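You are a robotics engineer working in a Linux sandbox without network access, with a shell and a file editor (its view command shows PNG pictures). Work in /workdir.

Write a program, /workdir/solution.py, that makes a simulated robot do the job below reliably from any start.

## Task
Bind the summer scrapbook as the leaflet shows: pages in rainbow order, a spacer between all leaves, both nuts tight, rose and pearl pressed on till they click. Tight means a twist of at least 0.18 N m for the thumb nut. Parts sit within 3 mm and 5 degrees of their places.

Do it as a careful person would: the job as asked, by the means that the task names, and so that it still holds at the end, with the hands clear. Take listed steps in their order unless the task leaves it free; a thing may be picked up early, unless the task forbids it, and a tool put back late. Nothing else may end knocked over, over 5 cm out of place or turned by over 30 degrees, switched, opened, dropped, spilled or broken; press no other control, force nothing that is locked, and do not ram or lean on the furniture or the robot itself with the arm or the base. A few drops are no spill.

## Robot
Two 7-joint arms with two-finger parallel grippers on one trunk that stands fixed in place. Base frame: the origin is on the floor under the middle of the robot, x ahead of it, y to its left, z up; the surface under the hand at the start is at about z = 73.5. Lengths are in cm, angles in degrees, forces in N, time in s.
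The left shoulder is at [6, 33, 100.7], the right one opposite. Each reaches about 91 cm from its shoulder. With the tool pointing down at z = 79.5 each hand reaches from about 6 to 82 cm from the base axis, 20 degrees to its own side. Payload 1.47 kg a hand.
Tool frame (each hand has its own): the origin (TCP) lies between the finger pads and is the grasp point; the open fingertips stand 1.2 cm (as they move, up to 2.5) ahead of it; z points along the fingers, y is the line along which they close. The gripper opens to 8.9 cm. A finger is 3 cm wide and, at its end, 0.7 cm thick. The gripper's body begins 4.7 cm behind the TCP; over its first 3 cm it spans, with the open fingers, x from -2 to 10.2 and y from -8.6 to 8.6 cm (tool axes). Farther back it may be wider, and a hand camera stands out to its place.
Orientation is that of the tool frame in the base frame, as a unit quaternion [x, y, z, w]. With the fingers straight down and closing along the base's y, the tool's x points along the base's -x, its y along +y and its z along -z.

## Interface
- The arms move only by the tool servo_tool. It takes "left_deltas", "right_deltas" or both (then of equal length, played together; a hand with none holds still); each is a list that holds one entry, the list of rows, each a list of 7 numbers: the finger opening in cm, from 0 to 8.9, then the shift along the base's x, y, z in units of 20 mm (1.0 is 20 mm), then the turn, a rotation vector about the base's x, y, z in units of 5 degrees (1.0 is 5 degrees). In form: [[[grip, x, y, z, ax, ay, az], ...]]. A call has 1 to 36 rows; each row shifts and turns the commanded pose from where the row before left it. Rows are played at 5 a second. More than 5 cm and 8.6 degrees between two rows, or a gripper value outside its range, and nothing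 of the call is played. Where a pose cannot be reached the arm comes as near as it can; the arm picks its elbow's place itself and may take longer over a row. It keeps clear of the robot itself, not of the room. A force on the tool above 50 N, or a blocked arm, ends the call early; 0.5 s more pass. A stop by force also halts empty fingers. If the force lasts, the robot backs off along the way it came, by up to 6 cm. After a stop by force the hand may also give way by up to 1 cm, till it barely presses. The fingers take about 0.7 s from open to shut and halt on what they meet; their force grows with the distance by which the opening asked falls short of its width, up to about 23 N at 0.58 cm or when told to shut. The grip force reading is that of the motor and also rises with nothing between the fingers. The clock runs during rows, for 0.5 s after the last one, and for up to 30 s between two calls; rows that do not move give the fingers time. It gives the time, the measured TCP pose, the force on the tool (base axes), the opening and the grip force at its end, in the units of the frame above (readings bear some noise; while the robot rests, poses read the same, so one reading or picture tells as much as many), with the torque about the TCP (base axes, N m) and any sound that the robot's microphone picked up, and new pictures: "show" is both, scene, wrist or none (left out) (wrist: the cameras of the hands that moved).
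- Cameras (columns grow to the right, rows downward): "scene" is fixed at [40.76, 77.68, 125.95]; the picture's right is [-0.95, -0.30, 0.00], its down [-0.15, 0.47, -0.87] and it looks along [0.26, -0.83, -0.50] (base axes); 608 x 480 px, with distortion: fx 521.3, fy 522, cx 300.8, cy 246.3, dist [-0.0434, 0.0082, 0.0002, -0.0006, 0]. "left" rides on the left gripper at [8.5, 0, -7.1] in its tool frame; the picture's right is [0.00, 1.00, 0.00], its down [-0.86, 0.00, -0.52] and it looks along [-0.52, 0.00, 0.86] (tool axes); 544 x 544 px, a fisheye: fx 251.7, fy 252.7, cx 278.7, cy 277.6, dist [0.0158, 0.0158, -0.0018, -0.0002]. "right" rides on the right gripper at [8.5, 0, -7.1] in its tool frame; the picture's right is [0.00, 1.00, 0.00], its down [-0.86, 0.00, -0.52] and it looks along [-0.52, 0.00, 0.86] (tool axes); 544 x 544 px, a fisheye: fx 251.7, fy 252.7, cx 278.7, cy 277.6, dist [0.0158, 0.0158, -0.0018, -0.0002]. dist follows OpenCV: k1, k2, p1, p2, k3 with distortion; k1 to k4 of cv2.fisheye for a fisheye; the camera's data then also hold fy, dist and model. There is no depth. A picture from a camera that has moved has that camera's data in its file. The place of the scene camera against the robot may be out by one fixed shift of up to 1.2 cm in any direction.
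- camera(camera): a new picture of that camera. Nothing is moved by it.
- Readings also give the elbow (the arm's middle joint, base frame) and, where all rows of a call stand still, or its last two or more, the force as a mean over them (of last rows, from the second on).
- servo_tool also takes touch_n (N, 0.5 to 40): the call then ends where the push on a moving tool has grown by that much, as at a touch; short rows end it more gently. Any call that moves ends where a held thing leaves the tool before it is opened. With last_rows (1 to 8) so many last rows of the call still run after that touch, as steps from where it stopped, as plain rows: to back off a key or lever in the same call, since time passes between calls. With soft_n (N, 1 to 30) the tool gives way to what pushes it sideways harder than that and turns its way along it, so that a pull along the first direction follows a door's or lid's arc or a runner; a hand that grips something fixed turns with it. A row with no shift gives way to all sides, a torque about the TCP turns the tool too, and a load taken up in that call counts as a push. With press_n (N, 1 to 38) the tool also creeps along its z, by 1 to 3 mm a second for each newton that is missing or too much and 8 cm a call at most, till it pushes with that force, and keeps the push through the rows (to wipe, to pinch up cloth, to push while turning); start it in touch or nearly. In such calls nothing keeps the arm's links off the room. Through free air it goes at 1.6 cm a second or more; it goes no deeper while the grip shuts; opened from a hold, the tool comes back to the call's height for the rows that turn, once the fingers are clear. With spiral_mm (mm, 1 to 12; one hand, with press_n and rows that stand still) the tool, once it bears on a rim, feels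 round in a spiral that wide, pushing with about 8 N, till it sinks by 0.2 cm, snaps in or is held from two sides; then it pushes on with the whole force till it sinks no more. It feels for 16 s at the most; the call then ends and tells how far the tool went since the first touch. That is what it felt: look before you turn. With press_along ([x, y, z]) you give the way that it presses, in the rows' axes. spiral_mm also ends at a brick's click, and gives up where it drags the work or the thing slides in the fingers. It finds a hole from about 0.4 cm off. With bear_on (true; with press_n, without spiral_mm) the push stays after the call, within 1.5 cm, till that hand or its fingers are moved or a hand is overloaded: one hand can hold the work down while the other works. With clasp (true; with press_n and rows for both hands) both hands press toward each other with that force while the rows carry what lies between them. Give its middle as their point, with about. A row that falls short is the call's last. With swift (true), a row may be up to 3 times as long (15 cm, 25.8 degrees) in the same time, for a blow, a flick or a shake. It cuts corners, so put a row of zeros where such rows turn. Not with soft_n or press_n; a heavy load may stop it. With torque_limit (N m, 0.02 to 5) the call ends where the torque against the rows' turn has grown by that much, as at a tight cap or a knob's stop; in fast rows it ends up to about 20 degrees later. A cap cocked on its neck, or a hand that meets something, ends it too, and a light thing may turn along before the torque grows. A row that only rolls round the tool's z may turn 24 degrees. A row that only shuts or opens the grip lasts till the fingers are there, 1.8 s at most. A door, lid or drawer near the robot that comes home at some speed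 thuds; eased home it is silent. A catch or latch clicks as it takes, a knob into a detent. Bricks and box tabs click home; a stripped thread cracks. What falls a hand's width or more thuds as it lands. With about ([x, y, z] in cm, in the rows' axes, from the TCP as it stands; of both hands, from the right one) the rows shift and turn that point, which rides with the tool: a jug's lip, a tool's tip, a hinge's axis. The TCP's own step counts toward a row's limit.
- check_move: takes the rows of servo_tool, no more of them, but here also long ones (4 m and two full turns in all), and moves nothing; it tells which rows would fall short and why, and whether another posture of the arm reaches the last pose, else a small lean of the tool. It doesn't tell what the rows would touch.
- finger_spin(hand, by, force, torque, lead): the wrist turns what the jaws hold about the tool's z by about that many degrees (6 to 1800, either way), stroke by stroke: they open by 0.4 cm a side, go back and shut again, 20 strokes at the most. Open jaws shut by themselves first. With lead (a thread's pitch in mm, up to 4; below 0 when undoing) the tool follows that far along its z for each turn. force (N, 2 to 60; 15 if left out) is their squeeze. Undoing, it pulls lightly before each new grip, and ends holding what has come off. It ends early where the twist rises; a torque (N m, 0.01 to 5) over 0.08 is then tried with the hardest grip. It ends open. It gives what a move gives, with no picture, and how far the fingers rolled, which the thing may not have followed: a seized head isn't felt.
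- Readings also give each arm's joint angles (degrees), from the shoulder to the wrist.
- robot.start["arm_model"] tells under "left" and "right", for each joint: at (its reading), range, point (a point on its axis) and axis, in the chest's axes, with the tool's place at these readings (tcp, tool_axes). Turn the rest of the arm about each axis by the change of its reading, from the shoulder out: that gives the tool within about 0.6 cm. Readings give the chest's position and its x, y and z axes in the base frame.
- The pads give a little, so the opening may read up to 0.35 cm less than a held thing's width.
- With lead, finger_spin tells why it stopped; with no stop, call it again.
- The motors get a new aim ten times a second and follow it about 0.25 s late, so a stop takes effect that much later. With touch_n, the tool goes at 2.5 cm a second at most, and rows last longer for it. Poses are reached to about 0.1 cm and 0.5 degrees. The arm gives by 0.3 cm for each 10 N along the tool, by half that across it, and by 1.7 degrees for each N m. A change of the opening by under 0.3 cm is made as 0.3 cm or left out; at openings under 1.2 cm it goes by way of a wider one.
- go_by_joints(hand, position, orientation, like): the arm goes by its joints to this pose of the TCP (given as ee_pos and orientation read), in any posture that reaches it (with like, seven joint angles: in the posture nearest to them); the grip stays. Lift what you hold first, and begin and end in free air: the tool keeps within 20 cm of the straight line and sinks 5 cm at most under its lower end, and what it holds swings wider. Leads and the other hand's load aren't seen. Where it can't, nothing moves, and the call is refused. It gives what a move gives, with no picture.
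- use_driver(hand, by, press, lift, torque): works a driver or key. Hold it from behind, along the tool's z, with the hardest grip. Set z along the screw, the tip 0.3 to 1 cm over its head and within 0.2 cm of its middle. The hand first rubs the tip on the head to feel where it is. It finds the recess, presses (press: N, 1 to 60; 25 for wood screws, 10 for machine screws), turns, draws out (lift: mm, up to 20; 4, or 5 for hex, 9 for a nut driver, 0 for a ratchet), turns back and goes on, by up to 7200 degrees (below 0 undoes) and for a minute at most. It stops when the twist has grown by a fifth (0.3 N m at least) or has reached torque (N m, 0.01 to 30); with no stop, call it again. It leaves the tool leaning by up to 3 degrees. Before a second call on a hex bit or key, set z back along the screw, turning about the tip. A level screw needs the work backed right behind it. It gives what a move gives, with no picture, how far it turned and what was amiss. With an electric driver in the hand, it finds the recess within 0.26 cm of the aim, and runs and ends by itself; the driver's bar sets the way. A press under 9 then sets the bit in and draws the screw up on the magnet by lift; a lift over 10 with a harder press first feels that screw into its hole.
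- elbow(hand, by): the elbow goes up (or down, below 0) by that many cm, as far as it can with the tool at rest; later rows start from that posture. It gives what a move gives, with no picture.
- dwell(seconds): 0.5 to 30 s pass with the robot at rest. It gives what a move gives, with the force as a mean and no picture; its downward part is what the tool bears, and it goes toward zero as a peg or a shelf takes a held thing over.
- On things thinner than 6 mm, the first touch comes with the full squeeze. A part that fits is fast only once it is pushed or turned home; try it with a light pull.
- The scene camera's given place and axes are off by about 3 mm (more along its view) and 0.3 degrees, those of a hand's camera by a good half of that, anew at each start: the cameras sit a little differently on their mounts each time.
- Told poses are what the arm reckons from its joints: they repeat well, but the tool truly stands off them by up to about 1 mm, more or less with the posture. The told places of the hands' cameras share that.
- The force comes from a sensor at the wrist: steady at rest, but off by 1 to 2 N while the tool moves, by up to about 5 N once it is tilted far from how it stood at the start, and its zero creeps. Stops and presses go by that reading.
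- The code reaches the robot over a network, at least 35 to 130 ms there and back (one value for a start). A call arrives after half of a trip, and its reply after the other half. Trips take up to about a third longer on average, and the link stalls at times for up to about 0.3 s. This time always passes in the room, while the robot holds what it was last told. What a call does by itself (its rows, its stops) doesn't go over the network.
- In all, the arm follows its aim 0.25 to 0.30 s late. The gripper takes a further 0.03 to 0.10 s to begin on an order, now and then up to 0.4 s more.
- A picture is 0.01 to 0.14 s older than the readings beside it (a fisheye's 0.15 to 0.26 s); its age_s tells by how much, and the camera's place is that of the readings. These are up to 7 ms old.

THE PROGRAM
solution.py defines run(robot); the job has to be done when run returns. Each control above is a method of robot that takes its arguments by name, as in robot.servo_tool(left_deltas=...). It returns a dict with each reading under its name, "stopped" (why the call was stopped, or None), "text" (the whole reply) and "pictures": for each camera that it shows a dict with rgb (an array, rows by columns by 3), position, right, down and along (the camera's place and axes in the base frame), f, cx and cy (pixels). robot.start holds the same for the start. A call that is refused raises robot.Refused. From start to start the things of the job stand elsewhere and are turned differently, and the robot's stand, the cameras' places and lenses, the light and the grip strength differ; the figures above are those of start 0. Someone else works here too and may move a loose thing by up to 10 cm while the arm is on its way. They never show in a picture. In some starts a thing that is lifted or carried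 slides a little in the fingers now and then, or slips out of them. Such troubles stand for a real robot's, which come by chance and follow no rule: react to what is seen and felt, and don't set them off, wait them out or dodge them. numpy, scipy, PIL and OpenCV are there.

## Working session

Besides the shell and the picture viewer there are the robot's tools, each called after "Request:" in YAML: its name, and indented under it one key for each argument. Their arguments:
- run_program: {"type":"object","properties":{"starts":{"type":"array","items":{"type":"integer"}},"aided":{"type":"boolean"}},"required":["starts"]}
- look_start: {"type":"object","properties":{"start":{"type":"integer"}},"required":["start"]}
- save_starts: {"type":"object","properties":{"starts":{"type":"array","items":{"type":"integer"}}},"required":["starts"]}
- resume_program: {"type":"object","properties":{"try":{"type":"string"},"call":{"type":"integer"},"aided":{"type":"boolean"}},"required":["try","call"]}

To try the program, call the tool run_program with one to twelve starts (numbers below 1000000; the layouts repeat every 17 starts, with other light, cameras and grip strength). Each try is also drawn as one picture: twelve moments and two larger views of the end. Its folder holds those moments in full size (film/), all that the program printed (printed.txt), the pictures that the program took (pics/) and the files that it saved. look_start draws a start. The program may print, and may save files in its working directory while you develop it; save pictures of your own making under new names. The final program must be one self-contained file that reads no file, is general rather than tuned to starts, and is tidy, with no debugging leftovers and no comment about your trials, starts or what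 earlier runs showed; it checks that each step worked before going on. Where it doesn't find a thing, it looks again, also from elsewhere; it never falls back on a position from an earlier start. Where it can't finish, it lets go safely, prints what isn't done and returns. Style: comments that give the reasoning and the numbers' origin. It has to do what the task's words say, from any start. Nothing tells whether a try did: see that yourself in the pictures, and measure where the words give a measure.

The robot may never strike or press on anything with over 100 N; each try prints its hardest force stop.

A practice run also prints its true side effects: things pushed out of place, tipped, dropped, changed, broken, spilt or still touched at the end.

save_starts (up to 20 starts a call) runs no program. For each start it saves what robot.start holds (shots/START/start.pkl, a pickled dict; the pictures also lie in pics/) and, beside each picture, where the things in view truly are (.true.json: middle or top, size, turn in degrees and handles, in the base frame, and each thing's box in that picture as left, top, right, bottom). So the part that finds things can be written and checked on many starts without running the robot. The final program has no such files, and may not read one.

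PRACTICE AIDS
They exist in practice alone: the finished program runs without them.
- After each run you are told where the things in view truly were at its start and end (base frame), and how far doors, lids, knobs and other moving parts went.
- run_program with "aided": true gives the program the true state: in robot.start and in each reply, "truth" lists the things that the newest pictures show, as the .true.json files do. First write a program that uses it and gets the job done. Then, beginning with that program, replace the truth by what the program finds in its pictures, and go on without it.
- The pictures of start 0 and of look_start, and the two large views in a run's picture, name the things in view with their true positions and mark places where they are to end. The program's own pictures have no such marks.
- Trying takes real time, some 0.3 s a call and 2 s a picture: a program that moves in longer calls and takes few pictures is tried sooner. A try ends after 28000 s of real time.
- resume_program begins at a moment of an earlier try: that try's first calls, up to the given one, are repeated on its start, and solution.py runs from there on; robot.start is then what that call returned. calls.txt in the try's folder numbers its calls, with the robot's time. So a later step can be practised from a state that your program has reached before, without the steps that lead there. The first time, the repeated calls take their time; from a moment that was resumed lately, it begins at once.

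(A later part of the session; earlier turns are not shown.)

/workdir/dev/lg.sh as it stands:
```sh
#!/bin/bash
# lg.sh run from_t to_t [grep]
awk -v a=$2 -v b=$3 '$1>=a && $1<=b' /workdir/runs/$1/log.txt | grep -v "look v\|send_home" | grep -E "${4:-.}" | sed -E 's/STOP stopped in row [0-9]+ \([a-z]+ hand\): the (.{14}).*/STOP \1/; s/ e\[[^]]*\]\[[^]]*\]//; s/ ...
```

```bash
cd /workdir/dev; W=200 ./lg.sh 024_start23 0 9999 "=====|TOUCH|RELEASE|PRINT|heard|find_seated|sight_goal|press_home|torque|hold "
```

```text
 0.0 ===== 15 put_on thumb nut
 679.7 hold thumb nut left lean 15 w 2.52 cost 17.8 [-0.62 0.17 3.04] rv[-3.9 -14.5] yaw -15.0 0.1s
 687.9 hold thumb nut left lean 15 w 2.52 cost 17.8 [-0.62 0.17 3.04] rv[-3.9 -14.5] yaw -15.0 0.1s
 693.5 PRINT the thumb nut has moved
 693.5 hold thumb nut left lean 15 w 2.52 cost 17.8 [-0.62 0.17 3.04] rv[-3.9 -14.5] yaw -15.0 0.1s
 697.5 hold thumb nut left lean 15 w 2.52 cost 17.9 [-0.62 0.17 3.04] rv[-3.9 -14.5] yaw -15.0 0.1s
 712.9 fit5 thumb nut remeasure<sight_goal [9] [-0.21 -0. 3.18] rv[0.2 -15. ] yaw -15.8 d [0. -0. -0.] [-0. 0.1 -0. ] sup 1.00 weak 1.00 vis 0.76 paint 0.42 0.01
 712.9 fit6 thumb nut remeasure<sight_goal [9] [-0.28 -0.01 3.22] rv[0.2 -15. ] yaw -15.8 d [-0.07 -0.01 0.03] [-0. 0.1 -0. ] sup 0.98 weak 0.95 vis 0.76 paint 0.41 0.01
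 712.9 fit7 thumb nut remeasure<sight_goal [9] [-0.28 -0.01 3.23] rv[0.2 -15. ] yaw -15.8 d [-0.07 -0.01 0.04] [-0. 0.1 -0. ] sup 0.98 weak 0.95 vis 0.76 paint 0.41 0.01
 712.9 fit8 thumb nut remeasure<sight_goal [9] [-0.31 -0.01 3.24] rv[0.2 -15.3] yaw -15.9 d [-0.1 -0.01 0.06] [-0. -0.2 -0. ] sup 0.98 weak 0.95 vis 0.76 paint 0.41 0.01
 712.9 fit9 binding bar sight_goal<thread [9] [66.31 -12.96 80.94] rv[0. 0.] yaw 0.5 d [0.07 0.05 0. ] [-0. 0. 0.] sup 1.00 weak 1.00 vis 1.00 paint 0.61 0.01
 720.0 RELEASE thumb nut [-0.02 0.01 -0.1 -0.04 -0.08 -0.03] [0.6 1. 0. ]
 724.7 fit14 thumb nut find_seated<put_on [11] [69.27 -12.89 81.54] rv[0. 0.] yaw 0.5 d [-0.04 0.04 0. ] [0. 0. -0.] sup 0.97 weak 0.95 vis 1.00 paint 0.70 0.09
 724.7 ===== 16 put_on thumb nut
 724.7 hold thumb nut left lean 6 w 2.52 cost 7.9 [-0.25 0.07 2.88] rv[-1.6 -5.8] yaw -15.0 0.1s
 728.9 hold thumb nut left lean 6 w 2.52 cost 6.8 [-0.25 0.07 2.88] rv[-1.6 -5.8] yaw -15.0 0.2s
 744.6 fit18 thumb nut remeasure<sight_goal [15] [-0.04 0. 2.92] rv[-0.1 -5.7] yaw -14.9 d [0. -0. -0.] [-0. 0.1 -0. ] sup 0.89 weak 0.67 vis 0.76 paint 0.34 0.03
 744.6 fit19 thumb nut remeasure<sight_goal [15] [-0.16 -0.01 3. ] rv[-0.1 -5.6] yaw -14.9 d [-0.12 -0.01 0.08] [-0. 0.2 -0. ] sup 0.90 weak 0.71 vis 0.76 paint 0.35 0.02
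 744.6 fit20 thumb nut remeasure<sight_goal [15] [-0.17 -0.01 3.01] rv[-0.1 -5.4] yaw -14.9 d [-0.13 -0.01 0.09] [-0. 0.4 -0. ] sup 0.90 weak 0.71 vis 0.76 paint 0.35 0.02
 744.6 fit21 thumb nut remeasure<sight_goal [15] [-0.22 -0.01 3.06] rv[-0.1 -5.7] yaw -14.9 d [-0.18 -0.01 0.14] [-0. 0. -0.] sup 0.90 weak 0.71 vis 0.76 paint 0.35 0.02
 744.6 fit22 binding bar sight_goal<thread [15] [66.32 -12.92 80.94] rv[0. 0.] yaw 0.6 d [0.01 0.04 0. ] [0. 0. 0.] sup 0.76 weak 0.76 vis 1.00 paint 0.68 0.06
 751.5 RELEASE thumb nut [-0.04 -0.01 -0.09 -0.33 -0.24 0.02] [0.6 0.7 0.1]
 755.9 fit27 thumb nut find_seated<put_on [17] [63.28 -13.04 81.53] rv[0. 0.] yaw 0.6 d [-0.04 -0.09 -0.01] [0. 0. -0.] sup 0.95 weak 0.90 vis 1.00 paint 0.71 0.09
 755.9 ===== 17 tighten thumb nut
 979.3 #154 R sweep<turn_home [69.26 -12.88 83.54] rv[0.2 0.1] yaw 30.3 F [-1.0, -0.5, 0.7] Tz -0.06 gap 2.48 20.3 STOP torque grew by
 985.0 #158 R sweep<turn_home [69.29 -12.92 83.54] rv[0.1 0.1] yaw 55.4 F [-0.4, -0.3, 1.0] Tz -0.07 gap 2.48 21.4 STOP torque grew by
 990.0 #162 R sweep<turn_home [69.22 -12.95 83.57] rv[0.3 -0. ] yaw 50.6 F [-0.1, 0.0, 0.9] Tz -0.01 gap 2.52 21.3 STOP torque grew by
 990.0 RELEASE thumb nut [-0.02 -0.03 0.01 0.25 -0.08 32.96] [-0.1 0. 0.9]
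 992.7 ===== 18 tighten thumb nut
1201.7 #255 R sweep<turn_home [63.23 -12.91 83.64] rv[0. -0.] yaw 28.5 F [-0.9, -0.2, 0.9] Tz -0.05 gap 2.48 20.9 STOP torque grew by
1209.2 #259 R sweep<turn_home [63.26 -12.9 83.59] rv[-0.2 -0. ] yaw 19.3 F [-0.9, -0.7, 0.9] Tz 0.01 gap 2.48 21.3 STOP torque grew by
1215.8 #263 R sweep<turn_home [63.29 -12.85 83.58] rv[0. -0.1] yaw 48.7 F [-0.8, -0.5, 0.8] Tz -0.05 gap 2.48 20.6 STOP torque grew by
1215.8 RELEASE thumb nut [0.09 0.01 -0.03 0.02 -0.11 29.41] [-0.8 -0.5 0.8]
1218.5 ===== 19 put_on rose
1218.5 hold rose right lean 0 w 2.52 cost 0.1 [0. 0. 2.74] rv[0. -0.] yaw 0.0 0.1s
1221.1 hold rose right lean 0 w 2.52 cost 0.1 [0. 0. 2.74] rv[0. -0.] yaw 0.0 0.1s
1236.8 fit32 rose remeasure<sight_goal [24] [0.01 -0. 2.7 ] rv[0. 0.2] yaw -0.0 d [-0. -0. -0.] [0. -0. 0.] sup 1.00 weak 1.00 vis 0.51 paint 0.30 0.00
1236.8 fit33 rose remeasure<sight_goal [24] [0.03 0. 2.64] rv[-0. 0.2] yaw 0.0 d [0.01 0. -0.06] [-0. 0. 0.] sup 1.00 weak 1.00 vis 0.51 paint 0.30 0.00
1236.8 fit34 rose remeasure<sight_goal [24] [0.05 0. 2.62] rv[-0. 0.8] yaw 0.0 d [0.03 0. -0.08] [-0. 0.6 0. ] sup 1.00 weak 1.00 vis 0.51 paint 0.30 0.00
1236.8 fit35 rose remeasure<sight_goal [24] [0.39 0.02 2.29] rv[-0. 8.3] yaw 0.0 d [0.38 0.02 -0.41] [-0. 8.1 0. ] sup 1.00 weak 0.00 vis 0.48 paint 0.28 0.10
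1236.8 fit36 peg sight_goal<thread [24] [63.36 -17.9 80.54] rv[0. 0.] yaw 0.6 d [-0.21 0.13 -0. ] [-0. -0. -0.] sup 1.00 weak 1.00 vis 1.00 paint 0.44 0.00
1245.0 RELEASE rose [-0.01 0. 0.37 0.11 0.07 -0.07] [-1.2 -0.6 2. ]
1249.2 fit41 rose find_seated<put_on [26] [63.33 -17.89 80.53] rv[0. 0.] yaw 0.6 d [-0.03 0.01 -0.01] [-0. -0. 0.] sup 0.82 weak 0.82 vis 1.00 paint 0.95 0.00
1249.2 ===== 20 press_home rose
1250.6 fit42 rose find_seated<press_home [27] [63.33 -17.91 80.53] rv[0. 0.] yaw 0.6 d [-0.03 -0.01 -0.01] [-0. -0. 0.] sup 0.88 weak 0.88 vis 1.00 paint 0.93 0.00
1257.8 #288 R feel<press_home [63.39 -17.84 84.64] rv[-0.1 -0.2] yaw 0.2 F [-0.5, -0.4, 1.7] Tz 0.01 gap 0.0 22.3 STOP force on the t
1260.9 #289 R press_home<g [63.4 -17.87 84.52] rv[-0.1 -0.3] yaw 0.1 F [-1.0, -1.1, 5.7] Tz -0.01 gap 0.0 22.5 {'heard': 'snap'} 
1262.1 #290 R move<press_home [63.33 -17.91 86.4 ] rv[-0.1 -0.2] yaw 0.1 F [-0.8, -0.7, 0.9] Tz -0.01 gap 0.0 22.8 
1262.1 ===== 21 put_on pearl
1262.1 hold pearl right lean 0 w 2.34 cost 0.2 [0. 0. 2.74] rv[0. -0.] yaw -30.0 0.1s
1265.7 hold pearl right lean 0 w 2.34 cost 1.2 [0. 0. 2.74] rv[0. -0.] yaw -90.0 0.1s
1272.9 PRINT the pearl has moved
1272.9 hold pearl right lean 0 w 2.34 cost 0.2 [0. 0. 2.74] rv[0. -0.] yaw -30.0 0.1s
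1276.4 hold pearl right lean 0 w 2.34 cost 1.2 [0. 0. 2.74] rv[0. -0.] yaw -90.0 0.1s
1295.8 fit47 pearl remeasure<sight_goal [32] [0. -0. 2.71] rv[0.1 0.3] yaw -90.1 d [0. -0. 0.] [0. 0. -0.] sup 0.76 weak 0.76 vis 0.52 paint 0.00 0.09
1295.8 fit48 pearl remeasure<sight_goal [32] [-0.22 -0.02 3. ] rv[0.1 0.6] yaw -90.1 d [-0.22 -0.02 0.29] [-0. 0.3 -0. ] sup 1.00 weak 1.00 vis 0.55 paint 0.00 0.10
1295.8 fit49 pearl remeasure<sight_goal [32] [-0.12 -0.02 2.95] rv[0.1 5.4] yaw -90.1 d [-0.13 -0.02 0.24] [0. 5.2 -0. ] sup 1.00 weak 1.00 vis 0.53 paint 0.00 0.07
1295.8 fit50 pearl remeasure<sight_goal [32] [0.05 -0.02 2.79] rv[0.1 9.5] yaw -90.1 d [0.05 -0.02 0.08] [0. 9.2 -0. ] sup 1.00 weak 1.00 vis 0.52 paint 0.00 0.02
1295.8 fit51 peg sight_goal<thread [32] [63.34 -22.3 80.54] rv[0. 0.] yaw 0.6 d [-0.06 -0.05 0. ] [0. -0. -0.] sup 1.00 weak 1.00 vis 1.00 paint 0.75 0.00
1303.7 RELEASE pearl [0.07 -0.01 0.58 0.17 -0.1 0.01] [-0.7 -0.5 1.2]
1307.9 fit56 pearl find_seated<put_on [34] [63.86 -22.06 80.56] rv[0. 0.] yaw 0.6 d [0.52 0.24 0.02] [0. 0. -0.] sup 0.69 weak 0.69 vis 1.00 paint 0.87 0.00
1307.9 ===== 22 press_home pearl
1309.3 fit57 pearl find_seated<press_home [35] [63.86 -22.11 80.55] rv[0. 0.] yaw 0.6 d [0.52 0.19 0.01] [0. 0. -0.] sup 0.61 weak 0.61 vis 1.00 paint 0.87 0.00
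1315.1 #318 R feel<press_home [63.92 -22.07 85.46] rv[0. 0.3] yaw -0.1 F [-0.6, -0.6, 1.5] Tz -0.01 gap 0.0 21.8 STOP force on the t
1318.1 #319 R press_home<g [63.92 -22.02 85.42] rv[0. 0.1] yaw -0.1 F [-1.3, -0.7, 6.4] Tz -0.01 gap 0.0 20.8 
1321.2 #320 R press_home<g [63.97 -22.1 85.37] rv[-0. -0.2] yaw -0.1 F [-2.9, -1.4, 11.8] Tz 0.0 gap 0.0 21.4 
1324.2 #321 R press_home<g [64.27 -21.97 85.13] rv[0.2 -0.8] yaw -0.0 F [-0.7, 0.3, 17.5] Tz -0.01 gap 0.0 21.9 
1326.4 #322 R press_home<g [64.3 -21.84 84.7 ] rv[0.2 -0.8] yaw -0.0 F [-1.4, -0.6, 4.5] Tz 0.0 gap 0.0 21.2 STOP force on the t
1329.5 #323 R press_home<g [64.75 -21.76 84.6 ] rv[0.3 -1.7] yaw -0.0 F [-8.9, -2.0, 28.8] Tz 0.0 gap 0.0 21.2 {'stops so far': '1, the hardest at 50 N'} 
1332.6 #324 R press_home<g [64.78 -21.71 84.58] rv[0.3 -1.9] yaw -0.0 F [-9.1, -1.6, 33.7] Tz 0.01 gap 0.0 21.7 {'stops so far': '1, the hardest at 50 N'} 
1335.6 #325 R press_home<g [64.76 -21.69 84.56] rv[0.3 -2.4] yaw -0.0 F [-8.1, -1.3, 37.1] Tz 0.02 gap 0.0 21.8 {'stops so far': '1, the hardest at 50 N'} 
1338.7 #326 R press_home<g [64.77 -21.68 84.56] rv[0.5 -2.5] yaw 0.1 F [-8.3, -0.5, 38.0] Tz 0.02 gap 0.0 22.2 {'stops so far': '1, the hardest at 50 N'} 
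1340.0 #327 R move<press_home [64.27 -21.85 84.65] rv[0.3 -1.4] yaw -0.0 F [0.7, 0.7, 8.5] Tz 0.0 gap 0.0 21.5 {'stops so far': '1, the hardest at 50 N'} 
1341.2 #328 R move<press_home [64.46 -21.75 86.05] rv[0.2 -1.7] yaw -0.0 F [-0.4, -0.6, 0.8] Tz -0.01 gap 0.0 21.8 {'stops so far': '1, the hardest at 50 N'} 
```

```bash
cd /workdir/dev && wc -l src/* && cat build.sh && cat src/10_geometry.py src/15_gripper.py src/20_parts.py
```

```text
  108 src/10_geometry.py
   37 src/15_gripper.py
  215 src/20_parts.py
  269 src/30_vision.py
  123 src/40_arm.py
  157 src/50_bench.py
  192 src/60_hold.py
  123 src/70_bind.py
   99 src/75_fasten.py
   18 src/85_run.py
 1341 total
#!/bin/bash
# build.sh [pure | extra files...]
cd /workdir
if [ "$1" = pure ]; then cat dev/src/*.py > solution.py; else cat dev/src/*.py dev/hooks.py "$@" > solution.py; fi
python -m py_compile solution.py && rm -rf __pycache__ && wc -l solution.py
import contextlib
import copy
import itertools

import cv2
import numpy as np
from scipy.spatial.transform import Rotation

# ---------------------------------------------------------------------------
# Geometry. Poses are 4 x 4 matrices; lengths are in cm, angles in degrees.
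# ---------------------------------------------------------------------------

UP = np.array([0.0, 0.0, 1.0])


def norm(v):
    return float(np.linalg.norm(v))


def unit(v):
    v = np.asarray(v, float)
    return v / (np.linalg.norm(v, axis=-1, keepdims=True) + 1e-12)


def turn(vector):
    """The rotation matrix of a rotation vector."""
    return Rotation.from_rotvec(np.asarray(vector, float), degrees=True).as_matrix()


def turn_vector(matrix):
    return Rotation.from_matrix(matrix).as_rotvec(degrees=True)


def turn_between(a, b):
    """The shortest rotation vector that takes direction a to direction b."""
    axis = np.cross(a, b)
    return unit(axis) * np.degrees(np.arctan2(norm(axis), np.dot(a, b)))


def pose(position=(0, 0, 0), axes=np.eye(3)):
    result = np.eye(4)
    result[:3, :3], result[:3, 3] = axes, position
    return result


def inverse(frame):
    return pose(-frame[:3, :3].T @ frame[:3, 3], frame[:3, :3].T)


def apply(frame, points):
    return np.asarray(points, float) @ frame[:3, :3].T + frame[:3, 3]


def shifted(frame, shift):
    return pose(frame[:3, 3] + shift, frame[:3, :3])


def at_height(frame, z):
    return shifted(frame, UP * (z - frame[2, 3]))


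def nudged(frame, step):
    """The frame shifted by step[:3] and turned about its own origin by step[3:6]."""
    return pose(frame[:3, 3] + step[:3], turn(step[3:6]) @ frame[:3, :3])


def spun(frame, angle):
    """The frame turned about its own z."""
    return frame @ pose(axes=turn(angle * UP))


def difference(a, b):
    """The step that nudges frame a to frame b."""
    return np.append(b[:3, 3] - a[:3, 3], turn_vector(b[:3, :3] @ a[:3, :3].T))


def tilt_of(frame):
    return float(np.degrees(np.arccos(np.clip(frame[2, 2], -1, 1))))


def levelled(frame):
    return pose(frame[:3, 3], turn(turn_between(frame[:3, 2], UP)) @ frame[:3, :3])


def yaw_of(frame):
    return float(np.degrees(np.arctan2(frame[1, 0], frame[0, 0])))


def wrapped(angle):
    return (angle + 180) % 360 - 180


def apart(a, b):
    """The distance between two frames as seen from above."""
    return norm(a[:2, 3] - b[:2, 3])


def circle(count):
    angle = np.arange(count) * 2 * np.pi / count
    return np.stack([np.cos(angle), np.sin(angle), 0 * angle], 1)


def box_points(xs, ys, zs, step):
    """A grid of points that fills a box, its corners included."""
    spans = [np.linspace(a, b, int(np.ceil(abs(b - a) / step)) + 1) for a, b in (xs, ys, zs)]
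    return np.stack(np.meshgrid(*spans), -1).reshape(-1, 3)


# ---------------------------------------------------------------------------
# The gripper. Its heading is the compass direction of the tool's x, the camera's side.
# ---------------------------------------------------------------------------

WIDEST = 8.9
FINGER_HALF_WIDTH = 1.5
# Boxes (x, y, z ranges in the tool's frame) round the wrist and round the camera on its stalk.
WRIST_BOXES = [((-2, 2.1), (-8.6, 8.6), (-14, -4.7)), ((2, 10.5), (-3, 3), (-14, -4.7))]


def finger_reach(gap):
    """How far the fingertips stand ahead of the TCP: they swing on 5.5 cm links."""
    return np.sqrt(5.5 ** 2 - ((gap - 1.75) / 2) ** 2) - 3.0


def gripper_boxes(gap):
    """Boxes round the palm and round each finger's tip, shank and links."""
    tip, half = finger_reach(gap), gap / 2
    boxes = [((-2, 2.1), (-9, 9), (-5.2, -4.6))]
    for side in (-1, 1):
        boxes += [((-1.6, 1.6), sorted((side * (half - 0.1), side * (half + 1.0))), (tip - 2, tip + 0.1)),
                  ((-1.6, 1.6), sorted((side * (half - 0.1), side * (half + 1.7))), (tip - 4, tip - 1.4)),
                  ((-1.9, 1.9), sorted((side * (half - 0.1), side * (half + 4.5))), (-5, tip - 3.8))]
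    return boxes


def facing(heading, lean=0.0):
    """Tool axes with the fingers down, their tips leaning toward the heading."""
    return turn(UP * heading) @ turn([0, -lean, 0]) @ np.diag([1.0, -1.0, -1.0])


def attitude(tool):
    """The tool's lean (a level rotation vector, x and y) and its heading."""
    lean = turn_between(-UP, tool[:3, 2])
    return np.array([lean[0], lean[1], yaw_of(turn(-lean) @ tool[:3, :3])])


# ---------------------------------------------------------------------------
# The kit. Sizes were measured on the parts with the hand cameras.
# ---------------------------------------------------------------------------

POST_SPAN = 6.0      # between the two posts, and between the holes of every flat part
HOLE_RADIUS = 0.32
POST_RADIUS = 0.26
POST_HEIGHT = 7.05   # over the back cover's face
THREAD_LENGTH = 1.2  # the thinner end of a post; the shaft under it makes a ledge
TABLE_Z = 73.5       # as given; heights are measured from here on
MAT_Z = TABLE_Z + 0.9
MAT_EDGE = 13.0      # from the book's middle line to the mat's far edge
TIP_CLEARANCE = 0.08  # of the fingertips over whatever lies under the faces that they hold

# Colours as (ln R/G, ln B/G) against the grey mat, which cancels light and colour cast; then how
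# much each varies in strength (with gloss and shade) and in hue.
PAINTS = {
    "red": (0.78, -0.05, 0.25, 0.085), "orange": (0.43, -0.51, 0.20, 0.075),
    "yellow": (0.12, -0.57, 0.20, 0.075), "green": (-0.35, -0.48, 0.20, 0.075),
    "blue": (-0.24, 0.30, 0.14, 0.06), "violet": (0.20, 0.31, 0.14, 0.06),
    "teal": (-0.23, -0.05, 0.095, 0.05), "tan": (0.25, -0.31, 0.075, 0.06),
    "brass": (0.21, -0.77, 0.22, 0.10), "rose": (0.52, 0.115, 0.15, 0.08),
    "pearl": (0.07, -0.155, 0.055, 0.04), "white": (0.05, -0.06, 0.055, 0.04),
}


def likeness(tint, paint):
    """How well tints (two colour ratios and the brightness against the mat) suit a paint, 0 to 1."""
    *target, strength, hue = PAINTS[paint]
    # Shade washes a colour out, to half its strength at half the mat's brightness.
    along, miss = unit(target), tint[..., :2] / np.clip(1.07 + 0.7 * tint[..., 2:], 0.5, 1) - target
    like = np.exp(-0.5 * ((miss @ along / strength) ** 2 + (miss @ [-along[1], along[0]] / hue) ** 2))
    if paint in ("white", "pearl"):
        like = like * np.clip((tint[..., 2] - 0.1) / 0.25, 0, 1)
    return like


def rectangle_edges(xs, ys, z, spare):
    """Points and outward normals along a rectangle, leaving out `spare` at the corners."""
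    points, normals = [], []
    for end, sign in ((0, -1), (1, 1)):
        along_y = box_points((xs[end],) * 2, (ys[0] + spare, ys[1] - spare), (z, z), 0.25)
        along_x = box_points((xs[0] + spare, xs[1] - spare), (ys[end],) * 2, (z, z), 0.25)
        points += [along_y, along_x]
        normals += [np.tile([sign, 0.0, 0.0], (len(along_y), 1)), np.tile([0.0, sign, 0.0], (len(along_x), 1))]
    return np.vstack(points), np.vstack(normals)


class Flat:
    """A strip or a leaf. Its origin lies on its upper face midway between the holes, x runs
    through the holes and y points to the spine. A leaf bears a raised block (photo or title)."""

    spreads = (1, 1, 1, 3, 3, 5)
    slides = (0, -0.7, 0.7)  # the pads are wide enough to hold it this far off their middle

    def __init__(self, name, paint, width, ys, thickness, block=None, corner=0.25):
        self.name, self.paint, self.thickness, self.block = name, paint, thickness, block
        self.xs, self.ys = (-width / 2, width / 2), ys
        self.zs = (-thickness, block[2] if block else 0.0)
        self.middle = np.array([0.0, np.mean(ys), 0.0])
        self.radius = norm([width / 2, (ys[1] - ys[0]) / 2])
        self.yaws = np.arange(0, 360 if block else 180, 5)
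        rim = circle(20)
        self.rims = [(*rectangle_edges(self.xs, ys, 0, corner), thickness, paint)]
        self.halo = self.rims[0][0] + 0.6 * self.rims[0][1]
        self.rims += [(rim * HOLE_RADIUS + [x, 0, 0], -rim, 0.0, paint) for x in (-POST_SPAN / 2, POST_SPAN / 2)]
        if block:
            self.rims.append((*rectangle_edges(*block, 0.25), block[2], "white"))
        face = box_points((0.3 - width / 2, width / 2 - 0.3), (ys[0] + 0.3, ys[1] - 0.3), (0, 0), 0.5)
        bare = np.hypot(abs(face[:, 0]) - POST_SPAN / 2, face[:, 1]) > 0.6
        if block:
            bare &= ((abs(face[:, 0] - np.mean(block[0])) > np.ptp(block[0]) / 2 + 0.5)
                     | (abs(face[:, 1] - np.mean(block[1])) > np.ptp(block[1]) / 2 + 0.5))
        self.face = face[bare]
        # Where it can be held: (lowest place of the fingertips, heading of the tool, width).
        # A leaf is wider than the jaws open, so it is held by its block.
        if block:
            spot = (np.mean(block[0]), np.mean(block[1]), TIP_CLEARANCE)
            self.holds = [(spot, heading, np.ptp(block[heading % 180 == 0])) for heading in (0, 90, 180, 270)]
        else:
            # The rounded fingertips ride over a strip unless they reach to its underside.
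            self.holds = [((0, 0, -0.62), heading, np.ptp(ys)) for heading in (0, 180)]

    def on_posts(self):
        """The same part without its holes, which the posts hide."""
        part = copy.copy(self)
        part.rims = self.rims[:1] + self.rims[3:]
        return part

    def outlines(self, eye):
        """The edges as seen from `eye`: points, tangents, outward normals, visible wall, paint."""
        for points, normals, wall, paint in self.rims:
            facing = np.sum((eye - points) * normals, 1) > 0
            yield points, np.cross(UP, normals), normals, wall * facing, paint


def silhouette(points, eye, step):
    """The outline of a convex cloud as seen from `eye`: points, tangents and outward normals."""
    ahead = unit(points.mean(0) - eye)
    across = unit(np.cross(ahead, [0.83, 0.55, 0.09]))
    rays = points - eye
    flat = np.stack([rays @ across, rays @ np.cross(ahead, across)], 1) / (rays @ ahead)[:, None]
    order = cv2.convexHull((flat * 1000).astype(np.float32), returnPoints=False)[:, 0]
    order = np.append(order, order[0])
    lengths = np.linalg.norm(np.diff(flat[order], axis=0), axis=1) * norm(points.mean(0) - eye)
    run = np.append(0, np.cumsum(lengths))
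    stops = np.arange(0, run[-1], step)

    def along(s):
        return np.stack([np.interp(s % run[-1], run, points[order, i]) for i in range(3)], 1)

    outline = along(stops)
    tangents = unit(along(stops + step / 2) - along(stops - step / 2))
    normals = unit(np.cross(tangents, outline - eye))
    normals *= np.sign(np.sum(normals * (outline - points.mean(0)), 1))[:, None]
    return outline, tangents, normals


class Round:
    """A nut or an ornament, given by rings (radius, height). Its origin is the middle of its foot."""

    block = None
    yaws = (0,)
    spreads = (1, 1, 0.5, 0.1, 0.1, 0.01)
    slides = (0,)

    def __init__(self, name, paint, rings):
        self.name, self.paint = name, paint
        self.radius = max(r for r, _ in rings)
        self.xs = self.ys = (-self.radius, self.radius)
        self.zs = (0.0, rings[-1][1])
        self.middle = UP * self.zs[1] / 2
        self.cloud = np.vstack([circle(48) * r + UP * z for r, z in rings])
        self.face = np.vstack([circle(12) * self.radius * k for k in (0.4, 0.7)]) + UP * 0.75 * self.zs[1]
        self.halo = circle(24) * (self.radius + 0.6) + self.middle
        self.holds = [((0, 0, 0.25), heading, 2 * self.radius) for heading in range(0, 360, 15)]

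    def on_posts(self):
        return self

    def outlines(self, eye):
        points, tangents, normals = silhouette(self.cloud, eye, 0.12)
        yield points, tangents, normals, np.zeros(len(points)), self.paint


class Disc(Round):
    """A brass cylinder. Its side mirrors the surroundings, so only the edges of its top count."""

    def __init__(self, name, radius, height, bore=0.0):
        super().__init__(name, "brass", ((radius, 0), (radius, height)))
        self.bore = bore

    def outlines(self, eye):
        rim = circle(40)
        for radius, outward in ((self.radius, rim), (self.bore, -rim)):
            if radius:
                yield rim * radius + UP * self.zs[1], np.cross(UP, rim), outward, np.zeros(len(rim)), self.paint


class Posts:
    """What shows of the two posts over a stack that is `covered` high, in the back cover's frame."""

    def __init__(self, covered):
        self.covered, self.xs = covered, (-POST_SPAN / 2, POST_SPAN / 2)
        self.middle = UP * (covered + POST_HEIGHT) / 2
        rings = ((POST_RADIUS, covered - 1), (POST_RADIUS, POST_HEIGHT - 0.08), (POST_RADIUS - 0.07, POST_HEIGHT))
        self.cloud = np.vstack([circle(32) * r + UP * z for r, z in rings])

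    def outlines(self, eye):
        for x in self.xs:
            points, tangents, normals = silhouette(self.cloud + [x, 0, 0], eye, 0.05)
            shows = points[:, 2] > self.covered + 0.2
            yield points[shows], tangents[shows], normals[shows], np.zeros(shows.sum()), "brass"


PHOTO = ((-2.6, 2.6), (-10.4, -3.4), 0.6)
BACK = Flat("back cover", "teal", 10.4, (-12.2, 1.2), 0.3, PHOTO).on_posts()
FRONT = Flat("front cover", "teal", 10.4, (-12.2, 1.2), 0.3, ((0.4, 4.0), (-10.3, -4.0), 0.6))
PAGES = [Flat(paint + " page", paint, 9.8, (-11.5, 0.9), 0.2, PHOTO)
         for paint in ("red", "orange", "yellow", "green", "blue", "violet")]
SPACER = Flat("spacer", "tan", 9.2, (-0.8, 0.8), 0.6, corner=0.15)
BAR = Flat("binding bar", "brass", 9.2, (-0.8, 0.8), 0.4, corner=0.5)
NUT = Disc("thumb nut", 1.26, 1.4, bore=0.29)
ROSE = Round("rose", "rose", ((1.16, 0), (1.16, 0.7), (1.26, 1.15), (0.7, 1.55)))
PEARL = Round("pearl", "pearl", ((1.17, 0), (1.17, 0.9), (1.0, 1.25), (0.6, 1.48), (0.05, 1.58)))
PEG = Disc("peg", 0.2, 1.0)


class Seat:
    """Where a part belongs, in the back cover's frame, and how it may be turned there. The part
    meets the ends of its posts or its peg `entry` over that place and is safely on them at `safe`.
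    The landmark, at its own place, is what shows best where they stand."""

    def __init__(self, shape, place, turns, entry, safe, landmark, landmark_place):
        self.shape, self.place, self.turns, self.entry, self.safe = shape, pose(place), turns, entry, safe
        self.landmark, self.landmark_place = landmark, pose(landmark_place)


def leaflet_order():
    """The seats in the order of the leaflet's pictures, from the back cover up."""
    height, any_turn = 0.0, range(0, 360, 15)
    for shape in [part for leaf in PAGES + [FRONT] for part in (SPACER, leaf)] + [BAR]:
        entry = POST_HEIGHT - height
        yield Seat(shape, (0, 0, height + shape.thickness), (0,) if shape.block else (0, 180),
                   entry, max(entry - THREAD_LENGTH - 0.4, 0.2), Posts(height), (0, 0, 0))
        height += shape.thickness
    # A nut takes the thread with 0.35 cm of the post inside it.
    for x in (POST_SPAN / 2, -POST_SPAN / 2):
        yield Seat(NUT, (x, 0, POST_HEIGHT - 0.35), any_turn, 0.45, 0.05, BAR.on_posts(), (0, 0, height))
    # The rose goes on the front cover's peg next to the spine, the pearl on the outer one.
    for shape, y in ((ROSE, -5.07), (PEARL, -9.42)):
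        place = (-2.8, y, height - BAR.thickness)
        yield Seat(shape, place, any_turn, PEG.zs[1] + 0.3, 0.6, PEG, place)
```

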